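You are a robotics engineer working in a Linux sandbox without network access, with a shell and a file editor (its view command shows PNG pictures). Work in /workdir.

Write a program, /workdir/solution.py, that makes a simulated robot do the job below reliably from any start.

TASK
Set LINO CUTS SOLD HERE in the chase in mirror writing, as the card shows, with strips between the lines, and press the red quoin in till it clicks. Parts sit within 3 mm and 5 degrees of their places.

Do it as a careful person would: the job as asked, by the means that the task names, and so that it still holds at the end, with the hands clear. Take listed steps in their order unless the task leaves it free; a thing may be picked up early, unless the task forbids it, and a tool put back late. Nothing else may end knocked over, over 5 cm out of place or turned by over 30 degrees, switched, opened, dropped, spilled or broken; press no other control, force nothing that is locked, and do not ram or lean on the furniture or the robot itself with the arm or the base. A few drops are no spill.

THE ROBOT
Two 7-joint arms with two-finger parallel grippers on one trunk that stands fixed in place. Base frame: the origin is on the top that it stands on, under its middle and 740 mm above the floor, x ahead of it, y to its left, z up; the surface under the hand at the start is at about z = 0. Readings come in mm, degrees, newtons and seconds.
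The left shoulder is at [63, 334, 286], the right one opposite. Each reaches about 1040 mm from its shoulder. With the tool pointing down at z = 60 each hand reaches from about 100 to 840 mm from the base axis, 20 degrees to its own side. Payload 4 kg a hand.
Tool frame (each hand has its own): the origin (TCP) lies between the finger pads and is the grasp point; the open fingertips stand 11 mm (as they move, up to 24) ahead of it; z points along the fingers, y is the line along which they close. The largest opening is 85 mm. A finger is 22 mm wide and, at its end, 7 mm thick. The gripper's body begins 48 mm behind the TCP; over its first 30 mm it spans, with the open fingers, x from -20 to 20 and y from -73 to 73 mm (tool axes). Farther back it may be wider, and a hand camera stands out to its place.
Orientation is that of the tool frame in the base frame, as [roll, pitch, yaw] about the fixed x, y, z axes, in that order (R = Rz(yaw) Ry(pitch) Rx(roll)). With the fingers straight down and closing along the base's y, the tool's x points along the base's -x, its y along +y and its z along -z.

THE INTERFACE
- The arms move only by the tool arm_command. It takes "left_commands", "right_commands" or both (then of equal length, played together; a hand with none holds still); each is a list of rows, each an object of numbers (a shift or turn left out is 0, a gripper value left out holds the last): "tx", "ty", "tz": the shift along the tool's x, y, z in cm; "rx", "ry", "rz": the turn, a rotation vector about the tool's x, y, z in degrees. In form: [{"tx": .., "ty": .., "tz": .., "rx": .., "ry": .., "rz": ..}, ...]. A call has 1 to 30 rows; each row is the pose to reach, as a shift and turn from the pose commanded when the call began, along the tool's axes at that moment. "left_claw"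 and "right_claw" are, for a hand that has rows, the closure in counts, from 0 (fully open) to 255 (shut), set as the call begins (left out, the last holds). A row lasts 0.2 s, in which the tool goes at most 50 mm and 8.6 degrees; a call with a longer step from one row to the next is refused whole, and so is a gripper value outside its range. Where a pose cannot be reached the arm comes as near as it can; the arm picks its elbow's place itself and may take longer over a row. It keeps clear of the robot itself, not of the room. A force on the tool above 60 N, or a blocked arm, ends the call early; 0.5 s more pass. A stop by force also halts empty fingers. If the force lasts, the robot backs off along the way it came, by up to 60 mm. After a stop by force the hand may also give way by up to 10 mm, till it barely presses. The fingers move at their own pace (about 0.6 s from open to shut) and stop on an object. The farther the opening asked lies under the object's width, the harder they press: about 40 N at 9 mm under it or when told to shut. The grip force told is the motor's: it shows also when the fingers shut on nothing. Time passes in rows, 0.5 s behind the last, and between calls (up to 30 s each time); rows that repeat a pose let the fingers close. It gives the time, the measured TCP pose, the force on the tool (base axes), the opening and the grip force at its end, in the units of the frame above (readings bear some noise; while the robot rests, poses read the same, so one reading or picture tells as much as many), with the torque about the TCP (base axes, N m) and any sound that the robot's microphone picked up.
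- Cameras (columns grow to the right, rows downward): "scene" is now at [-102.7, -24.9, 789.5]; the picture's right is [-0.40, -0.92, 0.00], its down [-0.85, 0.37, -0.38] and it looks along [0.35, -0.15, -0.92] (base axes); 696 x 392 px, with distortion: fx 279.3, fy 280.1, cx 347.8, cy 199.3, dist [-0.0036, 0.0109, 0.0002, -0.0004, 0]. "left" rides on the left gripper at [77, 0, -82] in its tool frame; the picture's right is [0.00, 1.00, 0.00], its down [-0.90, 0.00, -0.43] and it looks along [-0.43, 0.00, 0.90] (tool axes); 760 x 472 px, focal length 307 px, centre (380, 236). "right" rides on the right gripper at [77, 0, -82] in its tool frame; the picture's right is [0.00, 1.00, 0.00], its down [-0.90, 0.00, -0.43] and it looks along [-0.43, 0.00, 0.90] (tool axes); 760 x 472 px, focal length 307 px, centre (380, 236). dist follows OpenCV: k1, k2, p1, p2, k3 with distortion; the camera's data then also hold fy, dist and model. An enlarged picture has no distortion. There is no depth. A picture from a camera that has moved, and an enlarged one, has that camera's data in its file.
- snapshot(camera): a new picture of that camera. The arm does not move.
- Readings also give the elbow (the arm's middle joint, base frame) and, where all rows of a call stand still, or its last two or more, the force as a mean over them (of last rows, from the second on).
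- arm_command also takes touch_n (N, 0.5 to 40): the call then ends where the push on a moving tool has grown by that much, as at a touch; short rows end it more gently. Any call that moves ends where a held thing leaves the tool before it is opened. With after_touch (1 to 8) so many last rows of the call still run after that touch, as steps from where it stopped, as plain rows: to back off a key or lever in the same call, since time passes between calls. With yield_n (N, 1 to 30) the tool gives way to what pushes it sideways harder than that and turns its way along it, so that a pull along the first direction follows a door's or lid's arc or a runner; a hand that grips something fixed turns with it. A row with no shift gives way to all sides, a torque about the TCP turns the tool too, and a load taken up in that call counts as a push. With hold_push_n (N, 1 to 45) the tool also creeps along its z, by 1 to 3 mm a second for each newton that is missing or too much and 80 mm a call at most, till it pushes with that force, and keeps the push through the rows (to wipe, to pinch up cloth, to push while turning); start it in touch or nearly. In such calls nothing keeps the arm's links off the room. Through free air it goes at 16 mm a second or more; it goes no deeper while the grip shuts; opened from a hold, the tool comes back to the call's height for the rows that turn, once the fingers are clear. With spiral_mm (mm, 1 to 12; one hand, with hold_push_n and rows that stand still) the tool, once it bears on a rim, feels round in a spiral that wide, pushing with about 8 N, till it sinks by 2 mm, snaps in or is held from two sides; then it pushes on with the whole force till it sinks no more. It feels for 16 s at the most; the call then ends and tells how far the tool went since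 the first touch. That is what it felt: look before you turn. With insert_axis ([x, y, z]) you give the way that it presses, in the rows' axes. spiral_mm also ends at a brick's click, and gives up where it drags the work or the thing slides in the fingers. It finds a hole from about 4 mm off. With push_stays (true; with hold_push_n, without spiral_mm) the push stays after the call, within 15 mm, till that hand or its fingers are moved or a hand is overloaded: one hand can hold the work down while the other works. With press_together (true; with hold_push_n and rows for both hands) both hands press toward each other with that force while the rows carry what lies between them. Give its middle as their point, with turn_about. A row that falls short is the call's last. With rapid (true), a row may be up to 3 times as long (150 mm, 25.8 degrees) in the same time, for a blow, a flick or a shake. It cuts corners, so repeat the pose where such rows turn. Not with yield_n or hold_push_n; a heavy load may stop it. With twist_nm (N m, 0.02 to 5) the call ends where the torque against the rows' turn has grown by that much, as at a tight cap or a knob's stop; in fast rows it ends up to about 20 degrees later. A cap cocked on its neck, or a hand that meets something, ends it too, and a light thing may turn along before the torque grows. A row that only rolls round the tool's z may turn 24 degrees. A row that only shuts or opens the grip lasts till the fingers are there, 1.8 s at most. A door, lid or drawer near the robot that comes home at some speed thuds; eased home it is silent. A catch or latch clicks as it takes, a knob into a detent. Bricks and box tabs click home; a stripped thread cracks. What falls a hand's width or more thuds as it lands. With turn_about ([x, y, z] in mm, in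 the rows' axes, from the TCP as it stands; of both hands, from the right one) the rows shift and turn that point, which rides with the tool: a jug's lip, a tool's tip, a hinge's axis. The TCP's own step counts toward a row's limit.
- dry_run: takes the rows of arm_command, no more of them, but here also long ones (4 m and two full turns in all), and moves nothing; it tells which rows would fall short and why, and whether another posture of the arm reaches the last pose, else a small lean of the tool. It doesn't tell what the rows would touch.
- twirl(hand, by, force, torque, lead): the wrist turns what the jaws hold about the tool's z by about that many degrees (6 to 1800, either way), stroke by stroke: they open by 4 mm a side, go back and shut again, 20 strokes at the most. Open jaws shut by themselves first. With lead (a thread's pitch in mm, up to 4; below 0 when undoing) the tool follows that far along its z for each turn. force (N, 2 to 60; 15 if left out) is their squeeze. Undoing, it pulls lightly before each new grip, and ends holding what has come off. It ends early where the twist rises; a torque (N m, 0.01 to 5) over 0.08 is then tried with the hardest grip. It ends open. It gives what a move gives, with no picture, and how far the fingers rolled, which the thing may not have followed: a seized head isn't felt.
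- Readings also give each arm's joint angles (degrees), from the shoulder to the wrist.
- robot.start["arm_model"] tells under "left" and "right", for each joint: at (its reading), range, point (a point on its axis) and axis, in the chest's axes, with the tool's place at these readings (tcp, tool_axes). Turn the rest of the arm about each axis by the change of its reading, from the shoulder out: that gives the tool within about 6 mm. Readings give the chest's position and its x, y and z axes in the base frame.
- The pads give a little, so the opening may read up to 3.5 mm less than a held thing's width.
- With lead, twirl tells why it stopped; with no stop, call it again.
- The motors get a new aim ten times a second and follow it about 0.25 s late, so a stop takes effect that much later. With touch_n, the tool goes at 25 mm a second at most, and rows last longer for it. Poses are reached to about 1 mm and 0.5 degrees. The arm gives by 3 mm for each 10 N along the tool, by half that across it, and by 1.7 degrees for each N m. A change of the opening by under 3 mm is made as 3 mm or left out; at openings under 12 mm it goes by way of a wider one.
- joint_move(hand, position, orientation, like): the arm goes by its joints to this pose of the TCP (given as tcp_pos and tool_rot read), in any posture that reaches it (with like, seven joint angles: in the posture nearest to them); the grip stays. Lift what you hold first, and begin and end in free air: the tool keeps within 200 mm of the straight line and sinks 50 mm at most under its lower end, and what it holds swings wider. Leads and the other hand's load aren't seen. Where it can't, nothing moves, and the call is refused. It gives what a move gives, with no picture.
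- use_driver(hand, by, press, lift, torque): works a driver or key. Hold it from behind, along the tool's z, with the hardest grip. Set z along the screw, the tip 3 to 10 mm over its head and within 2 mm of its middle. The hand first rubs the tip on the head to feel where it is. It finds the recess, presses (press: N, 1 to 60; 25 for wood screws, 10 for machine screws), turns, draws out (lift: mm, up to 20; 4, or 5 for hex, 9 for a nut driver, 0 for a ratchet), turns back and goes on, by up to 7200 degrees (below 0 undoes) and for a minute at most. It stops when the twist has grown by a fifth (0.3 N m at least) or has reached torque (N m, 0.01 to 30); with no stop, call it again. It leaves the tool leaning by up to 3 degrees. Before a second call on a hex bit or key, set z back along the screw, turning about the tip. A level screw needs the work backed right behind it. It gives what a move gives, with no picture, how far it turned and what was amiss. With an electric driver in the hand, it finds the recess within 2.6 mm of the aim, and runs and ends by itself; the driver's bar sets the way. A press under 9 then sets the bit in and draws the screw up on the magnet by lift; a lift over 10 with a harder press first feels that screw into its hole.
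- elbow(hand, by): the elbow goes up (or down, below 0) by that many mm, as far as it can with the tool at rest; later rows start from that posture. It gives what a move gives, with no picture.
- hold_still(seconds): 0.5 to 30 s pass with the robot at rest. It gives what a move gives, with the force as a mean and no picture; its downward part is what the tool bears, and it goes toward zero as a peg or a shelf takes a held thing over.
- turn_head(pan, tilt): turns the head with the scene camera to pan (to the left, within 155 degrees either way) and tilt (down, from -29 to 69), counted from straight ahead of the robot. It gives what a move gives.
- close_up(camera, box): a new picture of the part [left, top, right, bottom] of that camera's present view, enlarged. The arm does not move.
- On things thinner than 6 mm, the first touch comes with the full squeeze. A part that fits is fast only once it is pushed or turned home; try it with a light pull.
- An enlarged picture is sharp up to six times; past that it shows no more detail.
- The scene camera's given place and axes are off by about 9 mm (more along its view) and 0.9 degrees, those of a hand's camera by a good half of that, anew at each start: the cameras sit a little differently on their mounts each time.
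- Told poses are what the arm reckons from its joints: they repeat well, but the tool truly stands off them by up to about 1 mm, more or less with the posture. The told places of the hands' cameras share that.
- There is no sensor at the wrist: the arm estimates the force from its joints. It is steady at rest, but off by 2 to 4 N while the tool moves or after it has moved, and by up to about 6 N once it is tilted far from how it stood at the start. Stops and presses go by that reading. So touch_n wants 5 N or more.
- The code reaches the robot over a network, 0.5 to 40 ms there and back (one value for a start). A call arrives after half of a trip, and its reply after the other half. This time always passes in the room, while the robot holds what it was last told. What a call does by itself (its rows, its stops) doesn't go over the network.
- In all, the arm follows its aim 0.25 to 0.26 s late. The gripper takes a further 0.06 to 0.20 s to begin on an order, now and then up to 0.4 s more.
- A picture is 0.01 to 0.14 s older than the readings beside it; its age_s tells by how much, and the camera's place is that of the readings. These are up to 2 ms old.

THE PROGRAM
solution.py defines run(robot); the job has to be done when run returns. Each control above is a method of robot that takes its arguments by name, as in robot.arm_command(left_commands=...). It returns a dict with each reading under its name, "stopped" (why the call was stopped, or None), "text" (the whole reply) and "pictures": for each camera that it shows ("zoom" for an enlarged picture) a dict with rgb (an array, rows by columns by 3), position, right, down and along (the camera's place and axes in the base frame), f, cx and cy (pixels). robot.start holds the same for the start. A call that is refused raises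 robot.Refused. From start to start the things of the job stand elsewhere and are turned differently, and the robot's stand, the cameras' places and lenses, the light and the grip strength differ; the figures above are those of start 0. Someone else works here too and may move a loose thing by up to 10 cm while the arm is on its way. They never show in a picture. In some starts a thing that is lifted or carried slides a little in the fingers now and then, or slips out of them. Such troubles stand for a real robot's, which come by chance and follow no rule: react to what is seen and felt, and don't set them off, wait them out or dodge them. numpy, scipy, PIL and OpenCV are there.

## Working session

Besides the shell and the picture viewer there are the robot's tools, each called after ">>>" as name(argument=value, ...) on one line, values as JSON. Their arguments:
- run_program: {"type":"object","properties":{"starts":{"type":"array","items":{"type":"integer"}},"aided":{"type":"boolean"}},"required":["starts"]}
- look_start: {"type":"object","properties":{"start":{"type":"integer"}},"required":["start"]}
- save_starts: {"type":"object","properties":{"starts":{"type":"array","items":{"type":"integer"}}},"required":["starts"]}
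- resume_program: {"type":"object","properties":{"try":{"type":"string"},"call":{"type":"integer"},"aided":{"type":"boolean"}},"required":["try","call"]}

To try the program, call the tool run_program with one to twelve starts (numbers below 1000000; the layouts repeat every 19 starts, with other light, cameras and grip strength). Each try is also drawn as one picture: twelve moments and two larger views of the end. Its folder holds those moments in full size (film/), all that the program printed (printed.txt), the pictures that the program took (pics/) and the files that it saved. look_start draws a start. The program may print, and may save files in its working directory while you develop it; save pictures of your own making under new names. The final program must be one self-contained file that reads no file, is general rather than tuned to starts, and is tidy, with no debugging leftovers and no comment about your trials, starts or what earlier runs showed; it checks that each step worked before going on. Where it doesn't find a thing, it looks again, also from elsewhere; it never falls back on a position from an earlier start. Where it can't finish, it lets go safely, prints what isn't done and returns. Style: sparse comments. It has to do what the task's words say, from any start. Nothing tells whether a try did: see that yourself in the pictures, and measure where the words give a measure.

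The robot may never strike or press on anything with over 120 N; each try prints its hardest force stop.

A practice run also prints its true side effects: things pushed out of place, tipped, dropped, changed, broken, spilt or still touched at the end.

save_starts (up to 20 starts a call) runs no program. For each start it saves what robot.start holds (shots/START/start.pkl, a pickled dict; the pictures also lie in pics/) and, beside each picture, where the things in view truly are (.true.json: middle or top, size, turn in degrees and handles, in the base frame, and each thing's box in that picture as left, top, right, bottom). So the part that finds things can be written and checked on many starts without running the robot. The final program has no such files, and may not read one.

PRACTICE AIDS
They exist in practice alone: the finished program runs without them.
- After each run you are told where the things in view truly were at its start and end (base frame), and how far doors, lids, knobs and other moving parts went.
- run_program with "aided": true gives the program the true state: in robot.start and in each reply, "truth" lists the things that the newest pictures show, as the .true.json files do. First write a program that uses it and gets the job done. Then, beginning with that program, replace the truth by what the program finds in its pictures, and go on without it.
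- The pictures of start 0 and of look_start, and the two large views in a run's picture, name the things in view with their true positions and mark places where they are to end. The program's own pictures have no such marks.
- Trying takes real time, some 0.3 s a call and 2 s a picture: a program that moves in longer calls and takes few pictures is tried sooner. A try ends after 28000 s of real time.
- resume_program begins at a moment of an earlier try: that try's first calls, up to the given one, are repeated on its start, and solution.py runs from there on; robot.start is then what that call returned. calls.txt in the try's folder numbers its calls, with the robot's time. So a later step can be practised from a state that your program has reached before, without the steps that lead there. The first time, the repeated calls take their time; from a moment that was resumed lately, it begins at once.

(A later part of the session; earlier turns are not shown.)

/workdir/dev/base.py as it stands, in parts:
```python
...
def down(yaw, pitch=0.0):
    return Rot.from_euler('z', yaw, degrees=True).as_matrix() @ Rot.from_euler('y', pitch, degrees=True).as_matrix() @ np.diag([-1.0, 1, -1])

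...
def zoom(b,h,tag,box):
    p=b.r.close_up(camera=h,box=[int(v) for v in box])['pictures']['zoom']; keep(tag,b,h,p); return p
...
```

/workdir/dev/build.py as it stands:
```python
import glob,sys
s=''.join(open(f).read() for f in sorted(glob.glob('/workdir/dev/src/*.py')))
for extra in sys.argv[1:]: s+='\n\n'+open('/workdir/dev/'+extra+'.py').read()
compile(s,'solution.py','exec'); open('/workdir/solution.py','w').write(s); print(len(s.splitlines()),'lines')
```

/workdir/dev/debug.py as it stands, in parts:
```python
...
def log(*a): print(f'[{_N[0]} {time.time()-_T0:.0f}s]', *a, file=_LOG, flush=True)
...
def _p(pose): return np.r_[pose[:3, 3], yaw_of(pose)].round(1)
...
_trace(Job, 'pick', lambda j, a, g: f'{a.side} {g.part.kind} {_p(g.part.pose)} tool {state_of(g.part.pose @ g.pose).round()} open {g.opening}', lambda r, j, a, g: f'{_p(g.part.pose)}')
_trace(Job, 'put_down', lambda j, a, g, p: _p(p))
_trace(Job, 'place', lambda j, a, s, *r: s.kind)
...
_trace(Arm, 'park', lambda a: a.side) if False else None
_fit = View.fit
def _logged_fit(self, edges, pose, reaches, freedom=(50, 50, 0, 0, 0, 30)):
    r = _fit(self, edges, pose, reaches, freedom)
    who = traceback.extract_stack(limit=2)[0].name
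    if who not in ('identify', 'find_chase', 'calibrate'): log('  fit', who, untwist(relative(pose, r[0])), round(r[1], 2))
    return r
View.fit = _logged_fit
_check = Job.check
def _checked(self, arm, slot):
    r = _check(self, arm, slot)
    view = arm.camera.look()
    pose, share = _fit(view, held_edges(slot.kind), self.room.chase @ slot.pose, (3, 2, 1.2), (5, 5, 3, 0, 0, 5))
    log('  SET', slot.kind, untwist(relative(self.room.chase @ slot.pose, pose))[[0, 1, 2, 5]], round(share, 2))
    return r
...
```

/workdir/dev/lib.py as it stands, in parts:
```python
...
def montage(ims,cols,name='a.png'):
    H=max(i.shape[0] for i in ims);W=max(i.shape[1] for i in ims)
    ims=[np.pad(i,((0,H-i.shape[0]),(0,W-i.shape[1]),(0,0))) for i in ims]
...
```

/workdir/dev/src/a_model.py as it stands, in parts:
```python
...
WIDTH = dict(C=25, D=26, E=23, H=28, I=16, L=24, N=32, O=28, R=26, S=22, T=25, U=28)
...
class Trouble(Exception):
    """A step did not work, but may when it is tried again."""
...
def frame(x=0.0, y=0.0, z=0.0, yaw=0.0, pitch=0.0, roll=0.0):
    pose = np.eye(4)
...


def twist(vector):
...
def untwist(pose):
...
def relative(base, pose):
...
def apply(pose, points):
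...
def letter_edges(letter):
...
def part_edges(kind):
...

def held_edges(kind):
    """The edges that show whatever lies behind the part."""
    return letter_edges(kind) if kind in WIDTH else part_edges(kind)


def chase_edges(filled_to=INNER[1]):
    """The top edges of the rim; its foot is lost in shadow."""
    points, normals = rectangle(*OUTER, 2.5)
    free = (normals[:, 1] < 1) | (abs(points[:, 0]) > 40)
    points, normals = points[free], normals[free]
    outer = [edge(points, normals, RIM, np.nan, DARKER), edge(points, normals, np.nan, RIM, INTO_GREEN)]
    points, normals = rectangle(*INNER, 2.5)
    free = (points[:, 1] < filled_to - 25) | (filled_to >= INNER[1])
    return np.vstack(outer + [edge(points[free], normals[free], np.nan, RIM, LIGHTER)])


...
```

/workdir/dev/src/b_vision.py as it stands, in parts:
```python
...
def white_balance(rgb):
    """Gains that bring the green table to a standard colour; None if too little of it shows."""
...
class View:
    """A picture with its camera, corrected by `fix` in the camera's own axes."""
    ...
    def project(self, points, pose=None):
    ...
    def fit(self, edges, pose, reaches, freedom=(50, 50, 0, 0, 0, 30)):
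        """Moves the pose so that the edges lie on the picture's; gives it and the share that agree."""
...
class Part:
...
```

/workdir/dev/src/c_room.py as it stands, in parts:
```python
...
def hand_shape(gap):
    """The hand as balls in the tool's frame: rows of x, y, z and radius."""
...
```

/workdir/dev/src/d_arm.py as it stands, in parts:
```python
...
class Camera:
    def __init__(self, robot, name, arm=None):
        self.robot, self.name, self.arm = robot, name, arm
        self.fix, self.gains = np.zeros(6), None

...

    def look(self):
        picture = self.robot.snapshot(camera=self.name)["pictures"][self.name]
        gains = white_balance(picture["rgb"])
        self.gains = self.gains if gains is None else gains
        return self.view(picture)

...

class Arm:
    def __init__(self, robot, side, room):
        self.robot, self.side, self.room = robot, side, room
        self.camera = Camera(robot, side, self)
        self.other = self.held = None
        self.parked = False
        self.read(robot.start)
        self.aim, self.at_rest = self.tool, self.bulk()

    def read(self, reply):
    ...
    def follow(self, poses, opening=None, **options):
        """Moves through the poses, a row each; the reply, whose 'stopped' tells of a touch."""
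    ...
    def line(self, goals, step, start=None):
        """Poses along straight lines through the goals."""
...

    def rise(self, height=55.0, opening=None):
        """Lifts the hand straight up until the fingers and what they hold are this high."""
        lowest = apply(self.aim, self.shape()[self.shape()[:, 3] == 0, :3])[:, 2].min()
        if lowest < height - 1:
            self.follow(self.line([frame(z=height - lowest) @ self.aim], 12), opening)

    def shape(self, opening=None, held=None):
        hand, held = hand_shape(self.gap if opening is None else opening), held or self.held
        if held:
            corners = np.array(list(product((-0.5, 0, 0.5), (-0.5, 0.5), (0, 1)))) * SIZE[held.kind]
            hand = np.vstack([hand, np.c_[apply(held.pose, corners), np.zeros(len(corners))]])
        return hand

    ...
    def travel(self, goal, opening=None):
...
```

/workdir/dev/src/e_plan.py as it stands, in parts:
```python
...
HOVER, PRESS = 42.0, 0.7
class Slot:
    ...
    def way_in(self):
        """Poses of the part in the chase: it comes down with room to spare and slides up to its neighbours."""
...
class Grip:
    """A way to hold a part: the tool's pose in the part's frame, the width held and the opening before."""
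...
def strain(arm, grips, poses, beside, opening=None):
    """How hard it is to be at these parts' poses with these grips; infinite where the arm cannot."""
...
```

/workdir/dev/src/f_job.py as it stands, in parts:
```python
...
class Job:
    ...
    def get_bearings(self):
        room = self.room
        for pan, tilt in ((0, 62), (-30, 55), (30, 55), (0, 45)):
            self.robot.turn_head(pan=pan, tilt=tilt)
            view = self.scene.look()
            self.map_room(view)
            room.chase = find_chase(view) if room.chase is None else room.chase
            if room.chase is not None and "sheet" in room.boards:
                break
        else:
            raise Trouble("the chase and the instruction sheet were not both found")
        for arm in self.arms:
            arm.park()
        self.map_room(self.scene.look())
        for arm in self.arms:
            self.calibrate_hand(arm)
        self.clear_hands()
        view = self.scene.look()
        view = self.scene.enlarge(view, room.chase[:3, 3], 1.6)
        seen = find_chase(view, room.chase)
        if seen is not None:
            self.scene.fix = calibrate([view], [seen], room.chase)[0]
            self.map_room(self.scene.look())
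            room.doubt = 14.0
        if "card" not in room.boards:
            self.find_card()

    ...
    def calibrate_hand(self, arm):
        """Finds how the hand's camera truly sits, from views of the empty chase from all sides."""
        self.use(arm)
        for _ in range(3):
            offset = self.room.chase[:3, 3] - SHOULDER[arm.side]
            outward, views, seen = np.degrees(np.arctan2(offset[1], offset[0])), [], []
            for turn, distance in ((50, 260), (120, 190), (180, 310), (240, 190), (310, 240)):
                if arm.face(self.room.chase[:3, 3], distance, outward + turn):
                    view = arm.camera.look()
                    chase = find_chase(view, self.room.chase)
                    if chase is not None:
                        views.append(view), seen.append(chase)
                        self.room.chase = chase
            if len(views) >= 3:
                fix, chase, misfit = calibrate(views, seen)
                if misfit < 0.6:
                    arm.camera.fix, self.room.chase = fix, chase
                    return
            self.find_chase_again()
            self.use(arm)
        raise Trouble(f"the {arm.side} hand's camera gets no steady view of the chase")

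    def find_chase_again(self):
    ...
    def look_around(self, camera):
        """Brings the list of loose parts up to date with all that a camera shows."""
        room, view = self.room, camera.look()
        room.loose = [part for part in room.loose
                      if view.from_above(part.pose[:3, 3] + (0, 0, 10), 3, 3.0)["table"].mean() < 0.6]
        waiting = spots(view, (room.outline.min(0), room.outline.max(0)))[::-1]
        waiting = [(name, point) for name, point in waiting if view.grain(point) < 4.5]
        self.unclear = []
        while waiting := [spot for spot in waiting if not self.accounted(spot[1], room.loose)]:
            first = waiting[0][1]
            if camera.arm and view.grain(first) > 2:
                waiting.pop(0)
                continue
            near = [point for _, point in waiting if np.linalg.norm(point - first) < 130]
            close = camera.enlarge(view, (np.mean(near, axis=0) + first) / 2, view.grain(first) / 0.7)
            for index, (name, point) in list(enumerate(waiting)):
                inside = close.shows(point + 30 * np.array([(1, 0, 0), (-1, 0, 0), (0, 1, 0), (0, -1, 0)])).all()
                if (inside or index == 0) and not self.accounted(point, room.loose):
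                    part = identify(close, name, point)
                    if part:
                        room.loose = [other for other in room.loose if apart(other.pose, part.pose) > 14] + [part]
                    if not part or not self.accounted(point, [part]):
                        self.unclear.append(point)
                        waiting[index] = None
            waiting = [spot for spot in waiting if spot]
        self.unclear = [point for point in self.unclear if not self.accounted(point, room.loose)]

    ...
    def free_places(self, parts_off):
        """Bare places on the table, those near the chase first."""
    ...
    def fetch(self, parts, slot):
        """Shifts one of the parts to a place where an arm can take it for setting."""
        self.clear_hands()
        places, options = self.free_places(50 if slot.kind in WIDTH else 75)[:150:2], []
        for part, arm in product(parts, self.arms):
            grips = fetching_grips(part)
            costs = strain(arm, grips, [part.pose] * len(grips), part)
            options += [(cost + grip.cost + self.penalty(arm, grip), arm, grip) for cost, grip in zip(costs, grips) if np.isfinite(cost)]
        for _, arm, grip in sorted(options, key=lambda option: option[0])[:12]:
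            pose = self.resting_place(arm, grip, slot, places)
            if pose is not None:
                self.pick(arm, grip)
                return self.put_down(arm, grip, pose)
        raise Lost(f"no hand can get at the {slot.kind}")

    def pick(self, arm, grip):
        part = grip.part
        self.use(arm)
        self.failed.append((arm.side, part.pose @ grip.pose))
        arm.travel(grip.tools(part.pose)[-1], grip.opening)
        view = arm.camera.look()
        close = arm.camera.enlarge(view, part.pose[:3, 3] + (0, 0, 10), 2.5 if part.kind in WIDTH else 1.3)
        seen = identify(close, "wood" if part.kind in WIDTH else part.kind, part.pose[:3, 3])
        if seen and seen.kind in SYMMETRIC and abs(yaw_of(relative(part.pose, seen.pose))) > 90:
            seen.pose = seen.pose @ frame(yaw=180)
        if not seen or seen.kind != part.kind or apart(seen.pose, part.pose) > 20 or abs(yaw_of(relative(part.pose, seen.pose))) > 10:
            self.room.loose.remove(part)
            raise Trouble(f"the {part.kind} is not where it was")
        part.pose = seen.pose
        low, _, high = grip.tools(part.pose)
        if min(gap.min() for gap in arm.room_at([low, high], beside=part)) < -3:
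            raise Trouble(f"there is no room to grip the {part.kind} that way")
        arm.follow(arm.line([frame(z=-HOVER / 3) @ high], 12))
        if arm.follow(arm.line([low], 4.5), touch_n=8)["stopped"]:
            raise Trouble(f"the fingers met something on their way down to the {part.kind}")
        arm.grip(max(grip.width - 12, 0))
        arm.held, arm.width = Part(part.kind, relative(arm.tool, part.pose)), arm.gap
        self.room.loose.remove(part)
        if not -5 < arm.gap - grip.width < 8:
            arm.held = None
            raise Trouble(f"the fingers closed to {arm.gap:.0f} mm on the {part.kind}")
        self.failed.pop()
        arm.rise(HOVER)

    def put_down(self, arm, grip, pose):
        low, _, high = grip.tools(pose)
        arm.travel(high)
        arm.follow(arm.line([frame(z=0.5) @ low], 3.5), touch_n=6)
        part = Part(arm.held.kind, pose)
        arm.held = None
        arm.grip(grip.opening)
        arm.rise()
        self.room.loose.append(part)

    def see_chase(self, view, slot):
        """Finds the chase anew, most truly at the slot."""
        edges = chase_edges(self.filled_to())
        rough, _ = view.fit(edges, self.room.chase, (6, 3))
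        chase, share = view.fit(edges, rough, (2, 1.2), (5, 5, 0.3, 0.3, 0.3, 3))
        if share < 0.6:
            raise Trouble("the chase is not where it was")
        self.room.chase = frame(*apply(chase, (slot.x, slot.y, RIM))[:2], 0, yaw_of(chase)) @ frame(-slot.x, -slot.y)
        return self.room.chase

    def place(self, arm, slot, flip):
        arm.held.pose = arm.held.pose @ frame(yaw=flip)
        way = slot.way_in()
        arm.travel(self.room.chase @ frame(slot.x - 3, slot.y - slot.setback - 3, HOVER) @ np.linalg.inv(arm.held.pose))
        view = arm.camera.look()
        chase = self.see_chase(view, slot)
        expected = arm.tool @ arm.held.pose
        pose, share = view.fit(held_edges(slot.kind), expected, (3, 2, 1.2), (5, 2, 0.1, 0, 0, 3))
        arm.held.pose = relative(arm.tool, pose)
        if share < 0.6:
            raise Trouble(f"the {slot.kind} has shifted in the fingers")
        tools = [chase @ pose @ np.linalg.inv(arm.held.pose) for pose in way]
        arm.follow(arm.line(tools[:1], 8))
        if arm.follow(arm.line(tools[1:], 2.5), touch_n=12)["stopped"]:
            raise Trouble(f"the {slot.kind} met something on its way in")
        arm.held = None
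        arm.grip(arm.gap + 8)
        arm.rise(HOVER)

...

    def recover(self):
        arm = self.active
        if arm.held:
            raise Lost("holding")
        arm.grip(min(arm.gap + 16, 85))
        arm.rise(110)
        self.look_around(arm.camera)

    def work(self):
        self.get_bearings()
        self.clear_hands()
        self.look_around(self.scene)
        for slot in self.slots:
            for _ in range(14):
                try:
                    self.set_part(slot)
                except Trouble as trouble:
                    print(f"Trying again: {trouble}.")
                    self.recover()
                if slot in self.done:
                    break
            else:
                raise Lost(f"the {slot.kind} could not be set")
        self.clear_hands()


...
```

View /workdir/pics/a.png

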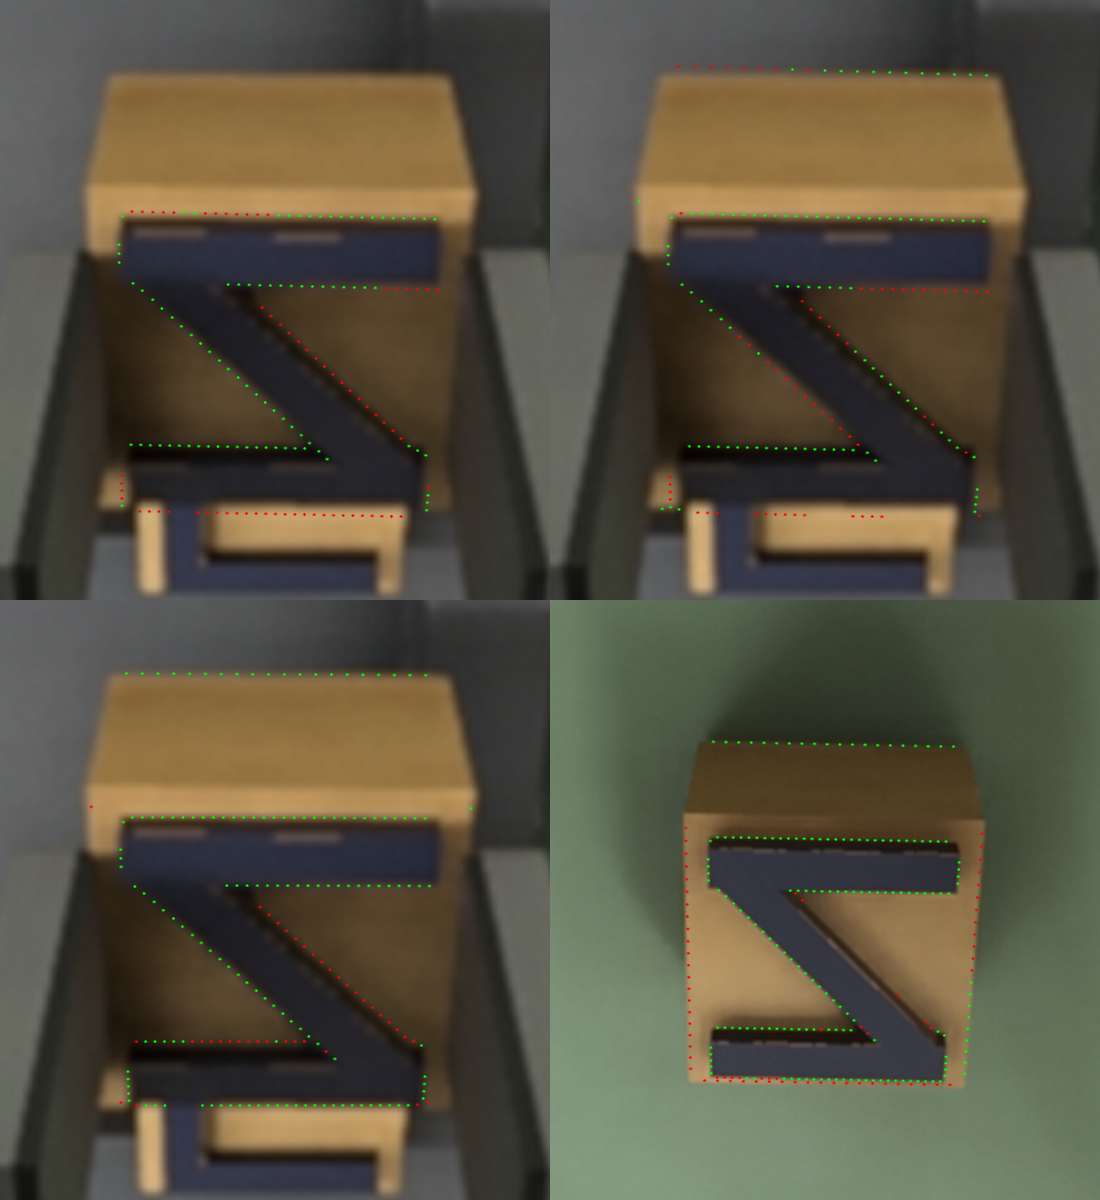

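```bash
cd /workdir && python3 - <<'E'
p='dev/src/d_arm.py'; s=open(p).read()
a=s.index("    def look(self)"); b=s.index("class Arm")
s=s[:a]+'''    def carrier(self):
        return self.arm.tool if self.arm else frame()

    def look(self):
        picture = self.robot.snapshot(camera=self.name)["pictures"][self.name]
        gains = white_balance(picture["rgb"])
        self.gains = self.gains if gains is None else gains
        self.wide = self.view(picture)
        self.mount = relative(self.carrier(), self.wide.told)
        return self.wide

    def enlarge(self, point, zoom):
        """A close-up of what lies around a point."""
        size = np.array(self.wide.rgb.shape[1::-1])
        half = size / np.clip(zoom, 1, 6) / 2
        middle = np.clip(self.wide.project(point, self.carrier() @ self.mount @ twist(self.fix)), half, size - half)
        corners = [int(round(value)) for value in np.r_[middle - half, middle + half]]
        return self.view(self.robot.close_up(camera=self.name, box=corners)["pictures"]["zoom"])


'''+s[b:]
s=s.replace("self.fix, self.gains = np.zeros(6), None","self.fix, self.gains, self.wide, self.mount = np.zeros(6), None, None, None")
s=s.replace('''    def shape(self, opening=None, held=None):
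        hand, held = hand_shape(self.gap if opening is None else opening), held or self.held
''','''    def see_held(self, first=False):
        """Measures how the part sits in the fingers; later looks count what changed since the first."""
        held = self.held
        pose, edges = self.tool @ held.pose, part_edges(held.kind)
        view = self.camera.enlarge(apply(pose, (0, 0, 8)), 3.5 if held.kind in WIDTH else 1.6)
        if first:
            pose, _ = view.fit(edges, pose, (3, 2, 1), (5, 5, 0, 0, 0, 5))
        starts = [pose] if first else [frame(z=-drop) @ pose @ self.bias for drop in (0, 2.5, 5)]
        seen, share = max((view.fit(edges, start, (2, 1.2, 0.8), (1, 1, 3, 1, 5, 1)) for start in starts), key=lambda fit: fit[1])
        if share < 0.5:
            raise Trouble(f"the {held.kind} does not sit well in the fingers")
        if first:
            self.bias = relative(pose, seen)
        held.pose = relative(self.tool, seen) @ np.linalg.inv(self.bias)

    def shape(self, opening=None):
        hand, held = hand_shape(self.gap if opening is None else opening), self.held
''')
s=s.replace("self.other = self.held = None","self.other = self.held = self.bias = None")
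open(p,'w').write(s)
p='dev/src/f_job.py'; s=open(p).read()
s=s.replace('''        view = self.scene.look()
        view = self.scene.enlarge(view, room.chase[:3, 3], 1.6)
''','''        view = self.scene.enlarge(room.chase[:3, 3], 1.6)
''')
s=s.replace("camera.enlarge(view, (np.mean","camera.enlarge((np.mean")
s=s.replace('''        view = arm.camera.look()
        close = arm.camera.enlarge(view, part.pose''','''        close = arm.camera.enlarge(part.pose''')
s=s.replace('''        self.failed.pop()
''','''        arm.see_held(first=True)
        self.failed.pop()
''')
s=s.replace('''        arm.held.pose = arm.held.pose @ frame(yaw=flip)
        way = slot.way_in()
        arm.travel(self.room.chase @ frame(slot.x - 3, slot.y - slot.setback - 3, HOVER) @ np.linalg.inv(arm.held.pose))
        view = arm.camera.look()
        chase = self.see_chase(view, slot)
        expected = arm.tool @ arm.held.pose
        pose, share = view.fit(held_edges(slot.kind), expected, (3, 2, 1.2), (5, 2, 0.1, 0, 0, 3))
        arm.held.pose = relative(arm.tool, pose)
        if share < 0.6:
            raise Trouble(f"the {slot.kind} has shifted in the fingers")
        tools = [chase @ pose @ np.linalg.inv(arm.held.pose) for pose in way]
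''','''        def tool(pose):
            return self.room.chase @ pose @ frame(yaw=flip) @ np.linalg.inv(arm.held.pose)

        arm.travel(tool(frame(slot.x - 3, slot.y - slot.setback - 3, HOVER)))
        self.see_chase(arm.camera.look(), slot)
        arm.see_held()
        tools = [tool(pose) for pose in slot.way_in()]
''')
open(p,'w').write(s)
p='dev/src/a_model.py'; s=open(p).read()
a=s.index("def held_edges"); b=s.index("def chase_edges")
s=s[:a]+s[b:]
open(p,'w').write(s)
p='dev/debug.py'; s=open(p).read()
s=s.replace("pose, share = _fit(view, held_edges(slot.kind), self.room.chase @ slot.pose, (3, 2, 1.2), (5, 5, 3, 0, 0, 5))","pose, share = _fit(view, letter_edges(slot.kind) if slot.kind in WIDTH else part_edges(slot.kind), self.room.chase @ slot.pose, (3, 2, 1.2), (5, 5, 0, 0, 0, 5))").replace("    view = arm.camera.look()\n","    view = arm.camera.wide\n")
s=s.replace("if who not in ('identify', 'find_chase', 'calibrate')","if who in ('see_chase',) and len(reaches) == 2 and reaches[0] == 2")
s=s.replace("_check = Job.check","""_held = Arm.see_held
def _seen(self, first=False):
    before = self.held.pose.copy()
    _held(self, first)
    log('  HELD', 'first' if first else 'later', self.held.kind, untwist(relative(before, self.held.pose)), 'bias ' + str(untwist(self.bias)) if first else '', [round(x, 2) for x in _SH[-(1 if first else 3):]])
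Arm.see_held = _seen
_check = Job.check""").replace("    r = _fit(self, edges, pose, reaches, freedom)\n","    r = _fit(self, edges, pose, reaches, freedom); _SH.append(float(r[1]))\n").replace("_fit = View.fit","_fit = View.fit; _SH = []")
open(p,'w').write(s)
E
python3 dev/build.py debug
```

```text
1332 lines
```

>>> run_program(starts=[6])

```text
start 6: the program ran to its end; ended at 146 s after 81 calls; force stops 0; side effects: forme lino2 is still touched; picture: runs/009_start6/film.png
truly, at the start (base frame, mm): type chase middle [326.0, 126.0, 9.0], turned -80.0 degrees; letter l block middle [199.0, -295.0, 12.0], turned 135.0 degrees; letter i block middle [146.0, -92.0, 12.0], turned -107.0 degrees; letter n block middle [381.0, 481.0, 12.0], turned 161.0 degrees; letter o block middle [297.0, -207.0, 12.0], turned 112.0 degrees; spacing strip middle [392.0, 270.0, 6.0], turned -150.0 degrees; letter c block middle [277.0, 374.0, 12.0], turned -151.0 degrees; letter u block middle [424.0, 365.0, 12.0], turned 12.0 degrees; letter t block middle [134.0, -15.0, 12.0], turned -172.0 degrees; letter s block middle [496.0, 450.0, 12.0], turned 18.0 degrees; spacing strip middle [373.0, 379.0, 6.0], turned -81.0 degrees; letter s block middle [197.0, 299.0, 12.0], turned -95.0 degrees; letter o block middle [372.0, -298.0, 12.0], turned 4.0 degrees; letter l block middle [429.0, -142.0, 12.0], turned -169.0 degrees; letter d block middle [269.0, -136.0, 12.0], turned -37.0 degrees; spacing strip middle [284.0, -44.0, 6.0], turned -17.0 degrees
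truly, at the end (base frame, mm): type chase middle [326.0, 126.0, 9.0], turned -80.0 degrees; letter l block middle [199.0, -295.0, 12.0], turned 135.0 degrees; letter i block middle [392.0, 120.0, 37.0], turned -81.0 degrees; letter n block middle [381.0, 481.0, 12.0], turned 161.0 degrees; letter o block middle [297.0, -207.0, 12.0], turned 112.0 degrees; spacing strip middle [392.0, 270.0, 6.0], turned -150.0 degrees; letter c block middle [277.0, 374.0, 12.0], turned -151.0 degrees; letter u block middle [424.0, 365.0, 12.0], turned 12.0 degrees; letter t block middle [134.0, -15.0, 12.0], turned -172.0 degrees; letter s block middle [496.0, 450.0, 12.0], turned 18.0 degrees; spacing strip middle [373.0, 379.0, 6.0], turned -81.0 degrees; letter s block middle [197.0, 299.0, 12.0], turned -95.0 degrees; letter o block middle [372.0, -298.0, 12.0], turned 4.0 degrees; letter l block middle [396.0, 99.0, 18.0], turned -80.0 degrees; letter d block middle [269.0, -136.0, 12.0], turned -37.0 degrees; spacing strip middle [284.0, -44.0, 6.0], turned -17.0 degrees
Trying again: the I met something on its way in.
Not done: holding.
calls 81, 107 s
```

```bash
cd /workdir && grep -n "calibrate_hand ->" runs/009_start6/log.txt; sed -n '/pick left L/,$p' runs/009_start6/log.txt | cut -c1-200 | grep -v elbow; ls runs/009_start6/pics/*.png | tail -5
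```

```text
14:[19 28s] calibrate_hand -> [-1.17 -1.18 -1.68 -0.72  0.26 -0.28] [309.9 123.2  -0.  -80.6]
29:[37 50s] calibrate_hand -> [ 0.61  2.4  -0.57  0.39 -0.07 -0.24] [312.2 122.7  -0.  -79.9]
[47 63s] pick left L [ 434.1 -140.8    0.  -168.1] tool [ 436. -141.   37.   12.    0.    0.] open 54
[49 66s]     l 18 {'left_claw': 94} [294.3, 212.4, 230.0] [-179.9, 0.2, -53.7] F [-1.5, 0.3, 0.1] gap 53.2 q [ 29  -1   3 123   0  58  27] 
[50 68s]     l 17 {'left_claw': 94} [435.1, -140.5, 79.7] [179.9, 0.2, -168.1] F [-1.0, -0.5, -0.4] gap 53.2 q [ 41  54 -21  68  20  62 104] 
[52 70s]     l 3  [430.2, -141.6, 65.3] [-179.9, 0.2, -168.5] F [-0.9, 0.1, -0.5] gap 53.2 q [ 42  54 -21  69  20  60 104] 
[53 71s]     l 8 {'touch_n': 8} [430.0, -142.7, 37.2] [179.9, -0.1, -168.9] F [-0.8, 0.0, 0.8] gap 53.2 q [ 42  57 -21  70  21  57 104] 
[54 72s]     l 3 {'left_claw': 201} [429.9, -142.8, 37.1] [179.9, -0.1, -168.9] F [-0.9, -0.1, 0.9] gap 30.0 q [ 42  57 -21  70  21  57 104] 
[55 73s]   HELD first L [-0.32  0.59  0.   -0.   -0.   -0.76] bias [ 0.75  0.09  1.25 -0.21  0.16  0.4 ] [0.95]
[56 74s]     l 5  [430.6, -142.0, 79.7] [179.9, -0.2, -168.9] F [-0.9, 0.3, -0.4] gap 30.0 q [ 41  54 -22  68  20  62 104] 
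[56 74s] pick -> [ 428.9 -142.2    0.  -168.7]
[56 74s] place L
[57 77s]     l 14  [395.2, 101.9, 79.6] [179.9, -0.3, -79.3] F [-0.5, 0.4, -0.4] gap 30.0 q [ 33  32   0 112   0  36  46] 
[58 78s]   fit see_chase [ 0.09  0.02  0.1   0.05 -0.1  -0.01] 0.9
[59 79s]   HELD later L [ 0.14 -0.32  0.11 -0.21  0.05  0.06]  [0.93, 0.93, 0.37]
[60 80s]     l 3  [392.8, 101.5, 67.3] [179.8, -0.3, -79.9] F [-1.0, 0.6, -0.4] gap 30.0 q [ 34  33  -1 113   0  34  46] 
[61 83s]     l 17 {'touch_n': 12} [395.9, 100.2, 43.4] [-179.9, -0.1, -80.0] F [-2.2, 2.1, 0.1] gap 30.0 q [ 35  36   2 114  -2  30  48] 
[62 84s]     l 3 {'left_claw': 142} [396.7, 99.0, 42.3] [-179.9, -0.1, -80.0] F [-0.6, -0.2, 1.0] gap 38.0 q [ 35  36   2 114  -2  30  47] 
[63 84s]     l 3  [396.2, 99.0, 65.2] [-179.9, -0.1, -80.0] F [-1.1, 0.2, -0.5] gap 38.0 q [ 35  34   2 113  -2  34  47] 
[64 85s]   fit see_chase [ 0.12 -0.    0.08  0.04 -0.15 -0.  ] 0.96
[64 85s]   SET L [-0.71 -0.02 -0.   -0.51] 0.88
[64 85s] pick right I [151.1 -92.4   0.   73.6] tool [ 153.  -87.   37. -106.    0.    0.] open 54
[65 86s]     l 3  [396.4, 98.9, 78.0] [-179.9, -0.1, -80.0] F [-0.8, -0.5, -0.9] gap 38.0 q [ 35  32   2 112  -1  36  47] 
[66 87s]     l 12  [252.8, 379.4, 253.6] [-180.0, -0.1, 5.2] F [-0.4, -0.8, -0.1] gap 38.0 q [ 17 -14  24 128   6  65  -1] 
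[67 89s]     l 11  [136.1, 610.8, 399.5] [179.7, 0.2, 74.9] F [-0.4, 0.6, -0.3] gap 38.0 q [ -7 -10  58  94   8  91 -10] 
[68 91s]     r 14 {'right_claw': 94} [186.0, -249.5, 227.3] [-177.4, 0.0, 21.7] F [-1.4, -2.0, 1.4] gap 54.4 q [ 23 -18  -2 136  -4  61  -2] 
[69 93s]     r 14 {'right_claw': 94} [152.1, -87.3, 78.1] [-179.7, 0.0, 73.7] F [-2.0, -1.2, 0.2] gap 54.0 q [ 50  22 -23 138  22  23 -18] 
[71 94s]     r 3  [149.3, -87.0, 64.8] [-179.8, 0.0, 73.7] F [-1.2, -0.6, -0.9] gap 54.0 q [ 54  24 -20 139  24  20 -21] 
[72 95s]     r 8 {'touch_n': 8} [149.8, -87.0, 36.8] [-179.8, 0.0, 73.7] F [-1.1, -2.1, 1.5] gap 54.0 q [ 60  30 -12 140  29  12 -25] 
[73 96s]     r 3 {'right_claw': 201} [150.0, -87.1, 36.8] [179.9, -0.1, 73.6] F [-0.9, -2.0, 2.0] gap 30.0 q [ 61  29 -12 141  29  12 -26] 
[74 97s]   HELD first I [ 0.43 -0.83  0.    0.   -0.    0.67] bias [ 0.41  0.02  0.67  0.01  0.27 -0.02] [0.93]
[75 99s]     r 5  [149.3, -87.1, 78.8] [180.0, -0.1, 73.6] F [0.5, -1.7, 0.7] gap 30.0 q [ 52  22 -22 138  22  23 -19] 
[75 99s] pick -> [147.6 -92.4   0.   73.6]
[75 99s] place I
[76 101s]     r 12  [389.6, 125.9, 78.5] [-179.9, -0.2, 98.5] F [-1.3, -0.4, -0.1] gap 30.0 q [ 38  51 -30  78  27  58  26] 
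[78 103s]   fit see_chase [-0.09  0.58  0.31 -0.12  0.14 -0.06] 0.99
[79 104s]   HELD later I [ 2.94  0.02  2.6   0.26 -4.13  0.21]  [0.86, 0.45, 0.41]
[80 105s]     r 3  [391.5, 124.6, 63.4] [179.6, 4.0, 99.0] F [-0.1, -0.2, 1.2] gap 30.0 q [51 50 -9 76 12 57 36] 
[81 107s]     r 17 {'touch_n': 12} [391.1, 126.4, 61.1] [179.6, 4.0, 99.0] F [-0.4, -0.1, 1.1] gap 30.0 q [51 51 -9 76 12 57 36] {'stopped': "stopped in row 7 (right hand): the force on the tool chang
[81 107s] PRINT Trying again: the I met something on its way in.
[81 107s] recover 
[81 107s] PRINT Not done: holding.
runs/009_start6/pics/081_left.png
runs/009_start6/pics/089_zoom.png
runs/009_start6/pics/093_zoom.png
runs/009_start6/pics/098_right.png
runs/009_start6/pics/099_zoom.png
```

```bash
cd /workdir && python3 - <<'E'
exec(open('/workdir/dev/lib.py').read())
fs=sorted(glob.glob('/workdir/runs/009_start6/pics/*zoom.png'))
montage([cv2.imread(f) for f in (fs[-5],fs[-4],fs[-2],fs[-1])],2)
E
```

```text
(no output)
```

View /workdir/pics/a.png

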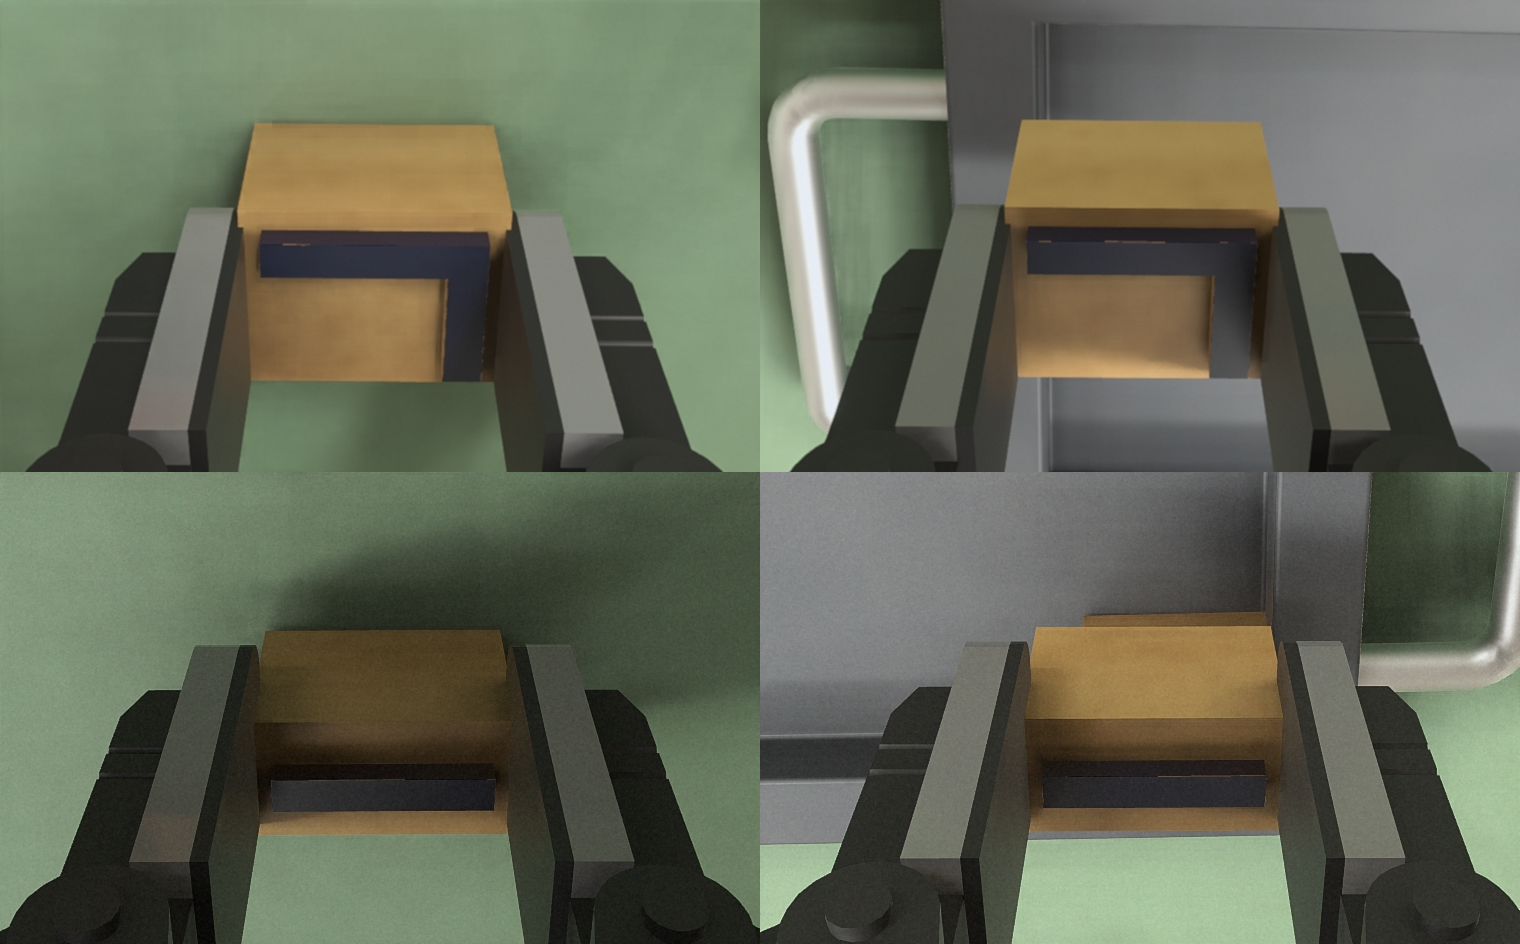

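```bash
cd /workdir && python3 - <<'E'
p='dev/src/d_arm.py'; s=open(p).read()
a=s.index("    def see_held("); b=s.index("    def shape(self")
s=s[:a]+'''    def see_held(self):
        """Measures how the part sits in the fingers: once it is gripped, and then how far it has slid down."""
        held, edges = self.held, part_edges(self.held.kind)
        view = self.camera.enlarge(apply(self.tool @ held.pose, (0, 0, 8)), 3.5 if held.kind in WIDTH else 1.6)
        if self.seen is None:
            pose, share = view.fit(edges, self.tool @ held.pose, (3, 2, 1, 0.6), (5, 5, 0, 0, 0, 5))
        else:
            fits = [view.fit(edges, frame(z=-slide) @ view.pose @ self.seen, (0.7, 0.6), (0.05, 0.2, 1, 0, 0.3, 0.3))
                    for slide in range(8)]
            pose, share = fits[np.argmax([share - 0.01 * slide for slide, (_, share) in enumerate(fits)])]
        if share < 0.55:
            raise Trouble(f"the {held.kind} does not sit well in the fingers")
        self.seen, held.pose = relative(view.pose, pose), relative(self.tool, pose)

'''+s[b:]
s=s.replace("self.other = self.held = self.bias = None","self.other = self.held = self.seen = None")
open(p,'w').write(s)

p='dev/src/f_job.py'; s=open(p).read()
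s=s.replace("arm.see_held(first=True)","arm.see_held()")
s=s.replace("arm.held, arm.width = Part(part.kind, relative(arm.tool, part.pose)), arm.gap","arm.held, arm.width, arm.seen = Part(part.kind, relative(arm.tool, part.pose)), arm.gap, None")
a=s.index("    def put_down("); b=s.index("    def see_chase")
s=s[:a]+'''    def put_down(self, arm, pose):
        arm.travel(frame(z=HOVER) @ pose @ np.linalg.inv(arm.held.pose))
        arm.follow(arm.line([pose @ np.linalg.inv(arm.held.pose)], 3), touch_n=6)
        self.room.loose.append(Part(arm.held.kind, pose))
        arm.let_go(14)
        arm.rise()

'''+s[b:]
s=s.replace("return self.put_down(arm, grip, pose)","return self.put_down(arm, pose)")
s=s.replace('''        arm.held = None
        arm.grip(arm.gap + 8)
''','''        arm.let_go(8)
''')
a=s.index("    def recover("); b=s.index("    def work")
s=s[:a]+'''    def recover(self):
        """Empties the hand, and takes stock of where everything lies."""
        arm = self.active
        if arm.held and arm.gap > arm.width - 4:
            arm.rise(HOVER)
            grip = Grip(arm.held, frame(), arm.width, 7, 0)
            grip.pose = np.linalg.inv(arm.held.pose)
            poses = [frame(*place, yaw) for place in self.free_places(50 if arm.held.kind in WIDTH else 75)[:150:2]
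                     for yaw in range(0, 360, 30)]
            costs = strain(arm, [grip] * len(poses), poses, None) + np.arange(len(poses)) / 12
            self.put_down(arm, poses[costs.argmin()])
        arm.held = None
        arm.rise()
        self.find_chase_again()
        self.look_around(self.scene)

'''+s[b:]
open(p,'w').write(s)
p='dev/src/d_arm.py'; s=open(p).read()
s=s.replace('''    def rise(self''','''    def let_go(self, wider):
        self.held = None
        self.grip(self.gap + wider)

    def rise(self''')
open(p,'w').write(s)
p='dev/debug.py'; s=open(p).read()
a=s.index("def _seen("); b=s.index("Arm.see_held = _seen")
s=s[:a]+'''def _seen(self):
    before = self.held.pose.copy(); first = self.seen is None
    try: _held(self)
    finally: log('  HELD', 'first' if first else 'later', self.held.kind, untwist(relative(before, self.held.pose)), [round(x, 2) for x in _SH[-(1 if first else 8):]])
'''+s[b:]
s=s.replace("lambda j, a, g, p: _p(p))","lambda j, a, p: _p(p))")
open(p,'w').write(s)
E
python3 dev/build.py debug
```

```text
1339 lines
```

>>> run_program(starts=[6])

```text
start 6: the program ran to its end; ended at 965 s after 575 calls; force stops 0; side effects: none; picture: runs/010_start6/film.png
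truly, at the start (base frame, mm): type chase middle [326.0, 126.0, 9.0], turned -80.0 degrees; letter l block middle [199.0, -295.0, 12.0], turned 135.0 degrees; letter i block middle [146.0, -92.0, 12.0], turned -107.0 degrees; letter n block middle [381.0, 481.0, 12.0], turned 161.0 degrees; letter o block middle [297.0, -207.0, 12.0], turned 112.0 degrees; spacing strip middle [392.0, 270.0, 6.0], turned -150.0 degrees; letter c block middle [277.0, 374.0, 12.0], turned -151.0 degrees; letter u block middle [424.0, 365.0, 12.0], turned 12.0 degrees; letter t block middle [134.0, -15.0, 12.0], turned -172.0 degrees; letter s block middle [496.0, 450.0, 12.0], turned 18.0 degrees; spacing strip middle [373.0, 379.0, 6.0], turned -81.0 degrees; letter s block middle [197.0, 299.0, 12.0], turned -95.0 degrees; letter o block middle [372.0, -298.0, 12.0], turned 4.0 degrees; letter l block middle [429.0, -142.0, 12.0], turned -169.0 degrees; letter d block middle [269.0, -136.0, 12.0], turned -37.0 degrees; spacing strip middle [284.0, -44.0, 6.0], turned -17.0 degrees
truly, at the end (base frame, mm): type chase middle [327.0, 126.0, 9.0], turned -80.0 degrees; letter l block middle [297.0, 133.0, 18.0], turned -80.0 degrees; letter i block middle [393.0, 118.0, 18.0], turned -80.0 degrees; letter n block middle [389.0, 142.0, 18.0], turned -80.0 degrees; letter o block middle [384.0, 172.0, 18.0], turned -80.0 degrees; spacing strip middle [322.0, 125.0, 12.0], turned 100.0 degrees; letter c block middle [351.0, 91.0, 18.0], turned -80.0 degrees; letter u block middle [347.0, 118.0, 18.0], turned -80.0 degrees; letter t block middle [342.0, 144.0, 18.0], turned -80.0 degrees; letter s block middle [338.0, 167.0, 18.0], turned 100.0 degrees; spacing strip middle [277.0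, 117.0, 12.0], turned 100.0 degrees; letter s block middle [306.0, 82.0, 18.0], turned 100.0 degrees; letter o block middle [302.0, 107.0, 18.0], turned -80.0 degrees; letter l block middle [396.0, 99.0, 18.0], turned -80.0 degrees; letter d block middle [293.0, 157.0, 18.0], turned -80.0 degrees; spacing strip middle [367.0, 132.0, 12.0], turned 100.0 degrees
Trying again: there is no room to grip the I that way.
Trying again: the strip is not where it was.
Trying again: the R is not where it was.
Trying again: the R does not sit well in the fingers.
press 1.160448719716804 [-2.3 -2.3  4.5] None [] ['stopped', 'text', 'clock', 'chest position', 'chest axes', 'head pan, tilt', 'pictures']
press 1.0604487197168027 [-2.6 -3.6  8.5] None [] ['stopped', 'text', 'clock', 'chest position', 'chest axes', 'head pan, tilt', 'pictures']
press 0.16044871971680408 [-2.7 -4.  10.3] None [] ['stopped', 'text', 'clock', 'chest position', 'chest axes', 'head pan, tilt', 'heard', 'pictures']
press 0.06044871971680266 [-3.  -5.8 14.8] fell short [] ['stopped', 'text', 'clock', 'chest position', 'chest axes', 'head pan, tilt', 'pictures']
press 0.06044871971680266 [-3.5 -6.9 18.9] None [] ['stopped', 'text', 'clock', 'chest position', 'chest axes', 'head pan, tilt', 'pictures']
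press 0.06044871971680266 [-4.  -8.2 23. ] None [] ['stopped', 'text', 'clock', 'chest position', 'chest axes', 'head pan, tilt', 'pictures']
press 0.06044871971680266 [-4.4 -9.3 27. ] fell short [] ['stopped', 'text', 'clock', 'chest position', 'chest axes', 'head pan, tilt', 'pictures']
press 0.06044871971680266 [ -4.7 -10.6  31.1] None [] ['stopped', 'text', 'clock', 'chest position', 'chest axes', 'head pan, tilt', 'pictures']
press -0.039551280283198764 [ -5.1 -11.9  35.1] None [] ['stopped', 'text', 'clock', 'chest position', 'chest axes', 'head pan, tilt', 'pictures']
press -0.039551280283198764 [ -5.6 -13.1  39.1] None [] ['stopped', 'text', 'clock', 'chest position', 'chest axes', 'head pan, tilt', 'pictures']
press -0.039551280283198764 [ -6.1 -14.3  43.1] fell short [] ['stopped', 'text', 'clock', 'chest position', 'chest axes', 'head pan, tilt', 'pictures']
press -0.039551280283198764 [ -6.5 -15.6  47.2] None [] ['stopped', 'text', 'clock', 'chest position', 'chest axes', 'head pan, tilt', 'pictures']
Done.
calls 575, 843 s
```

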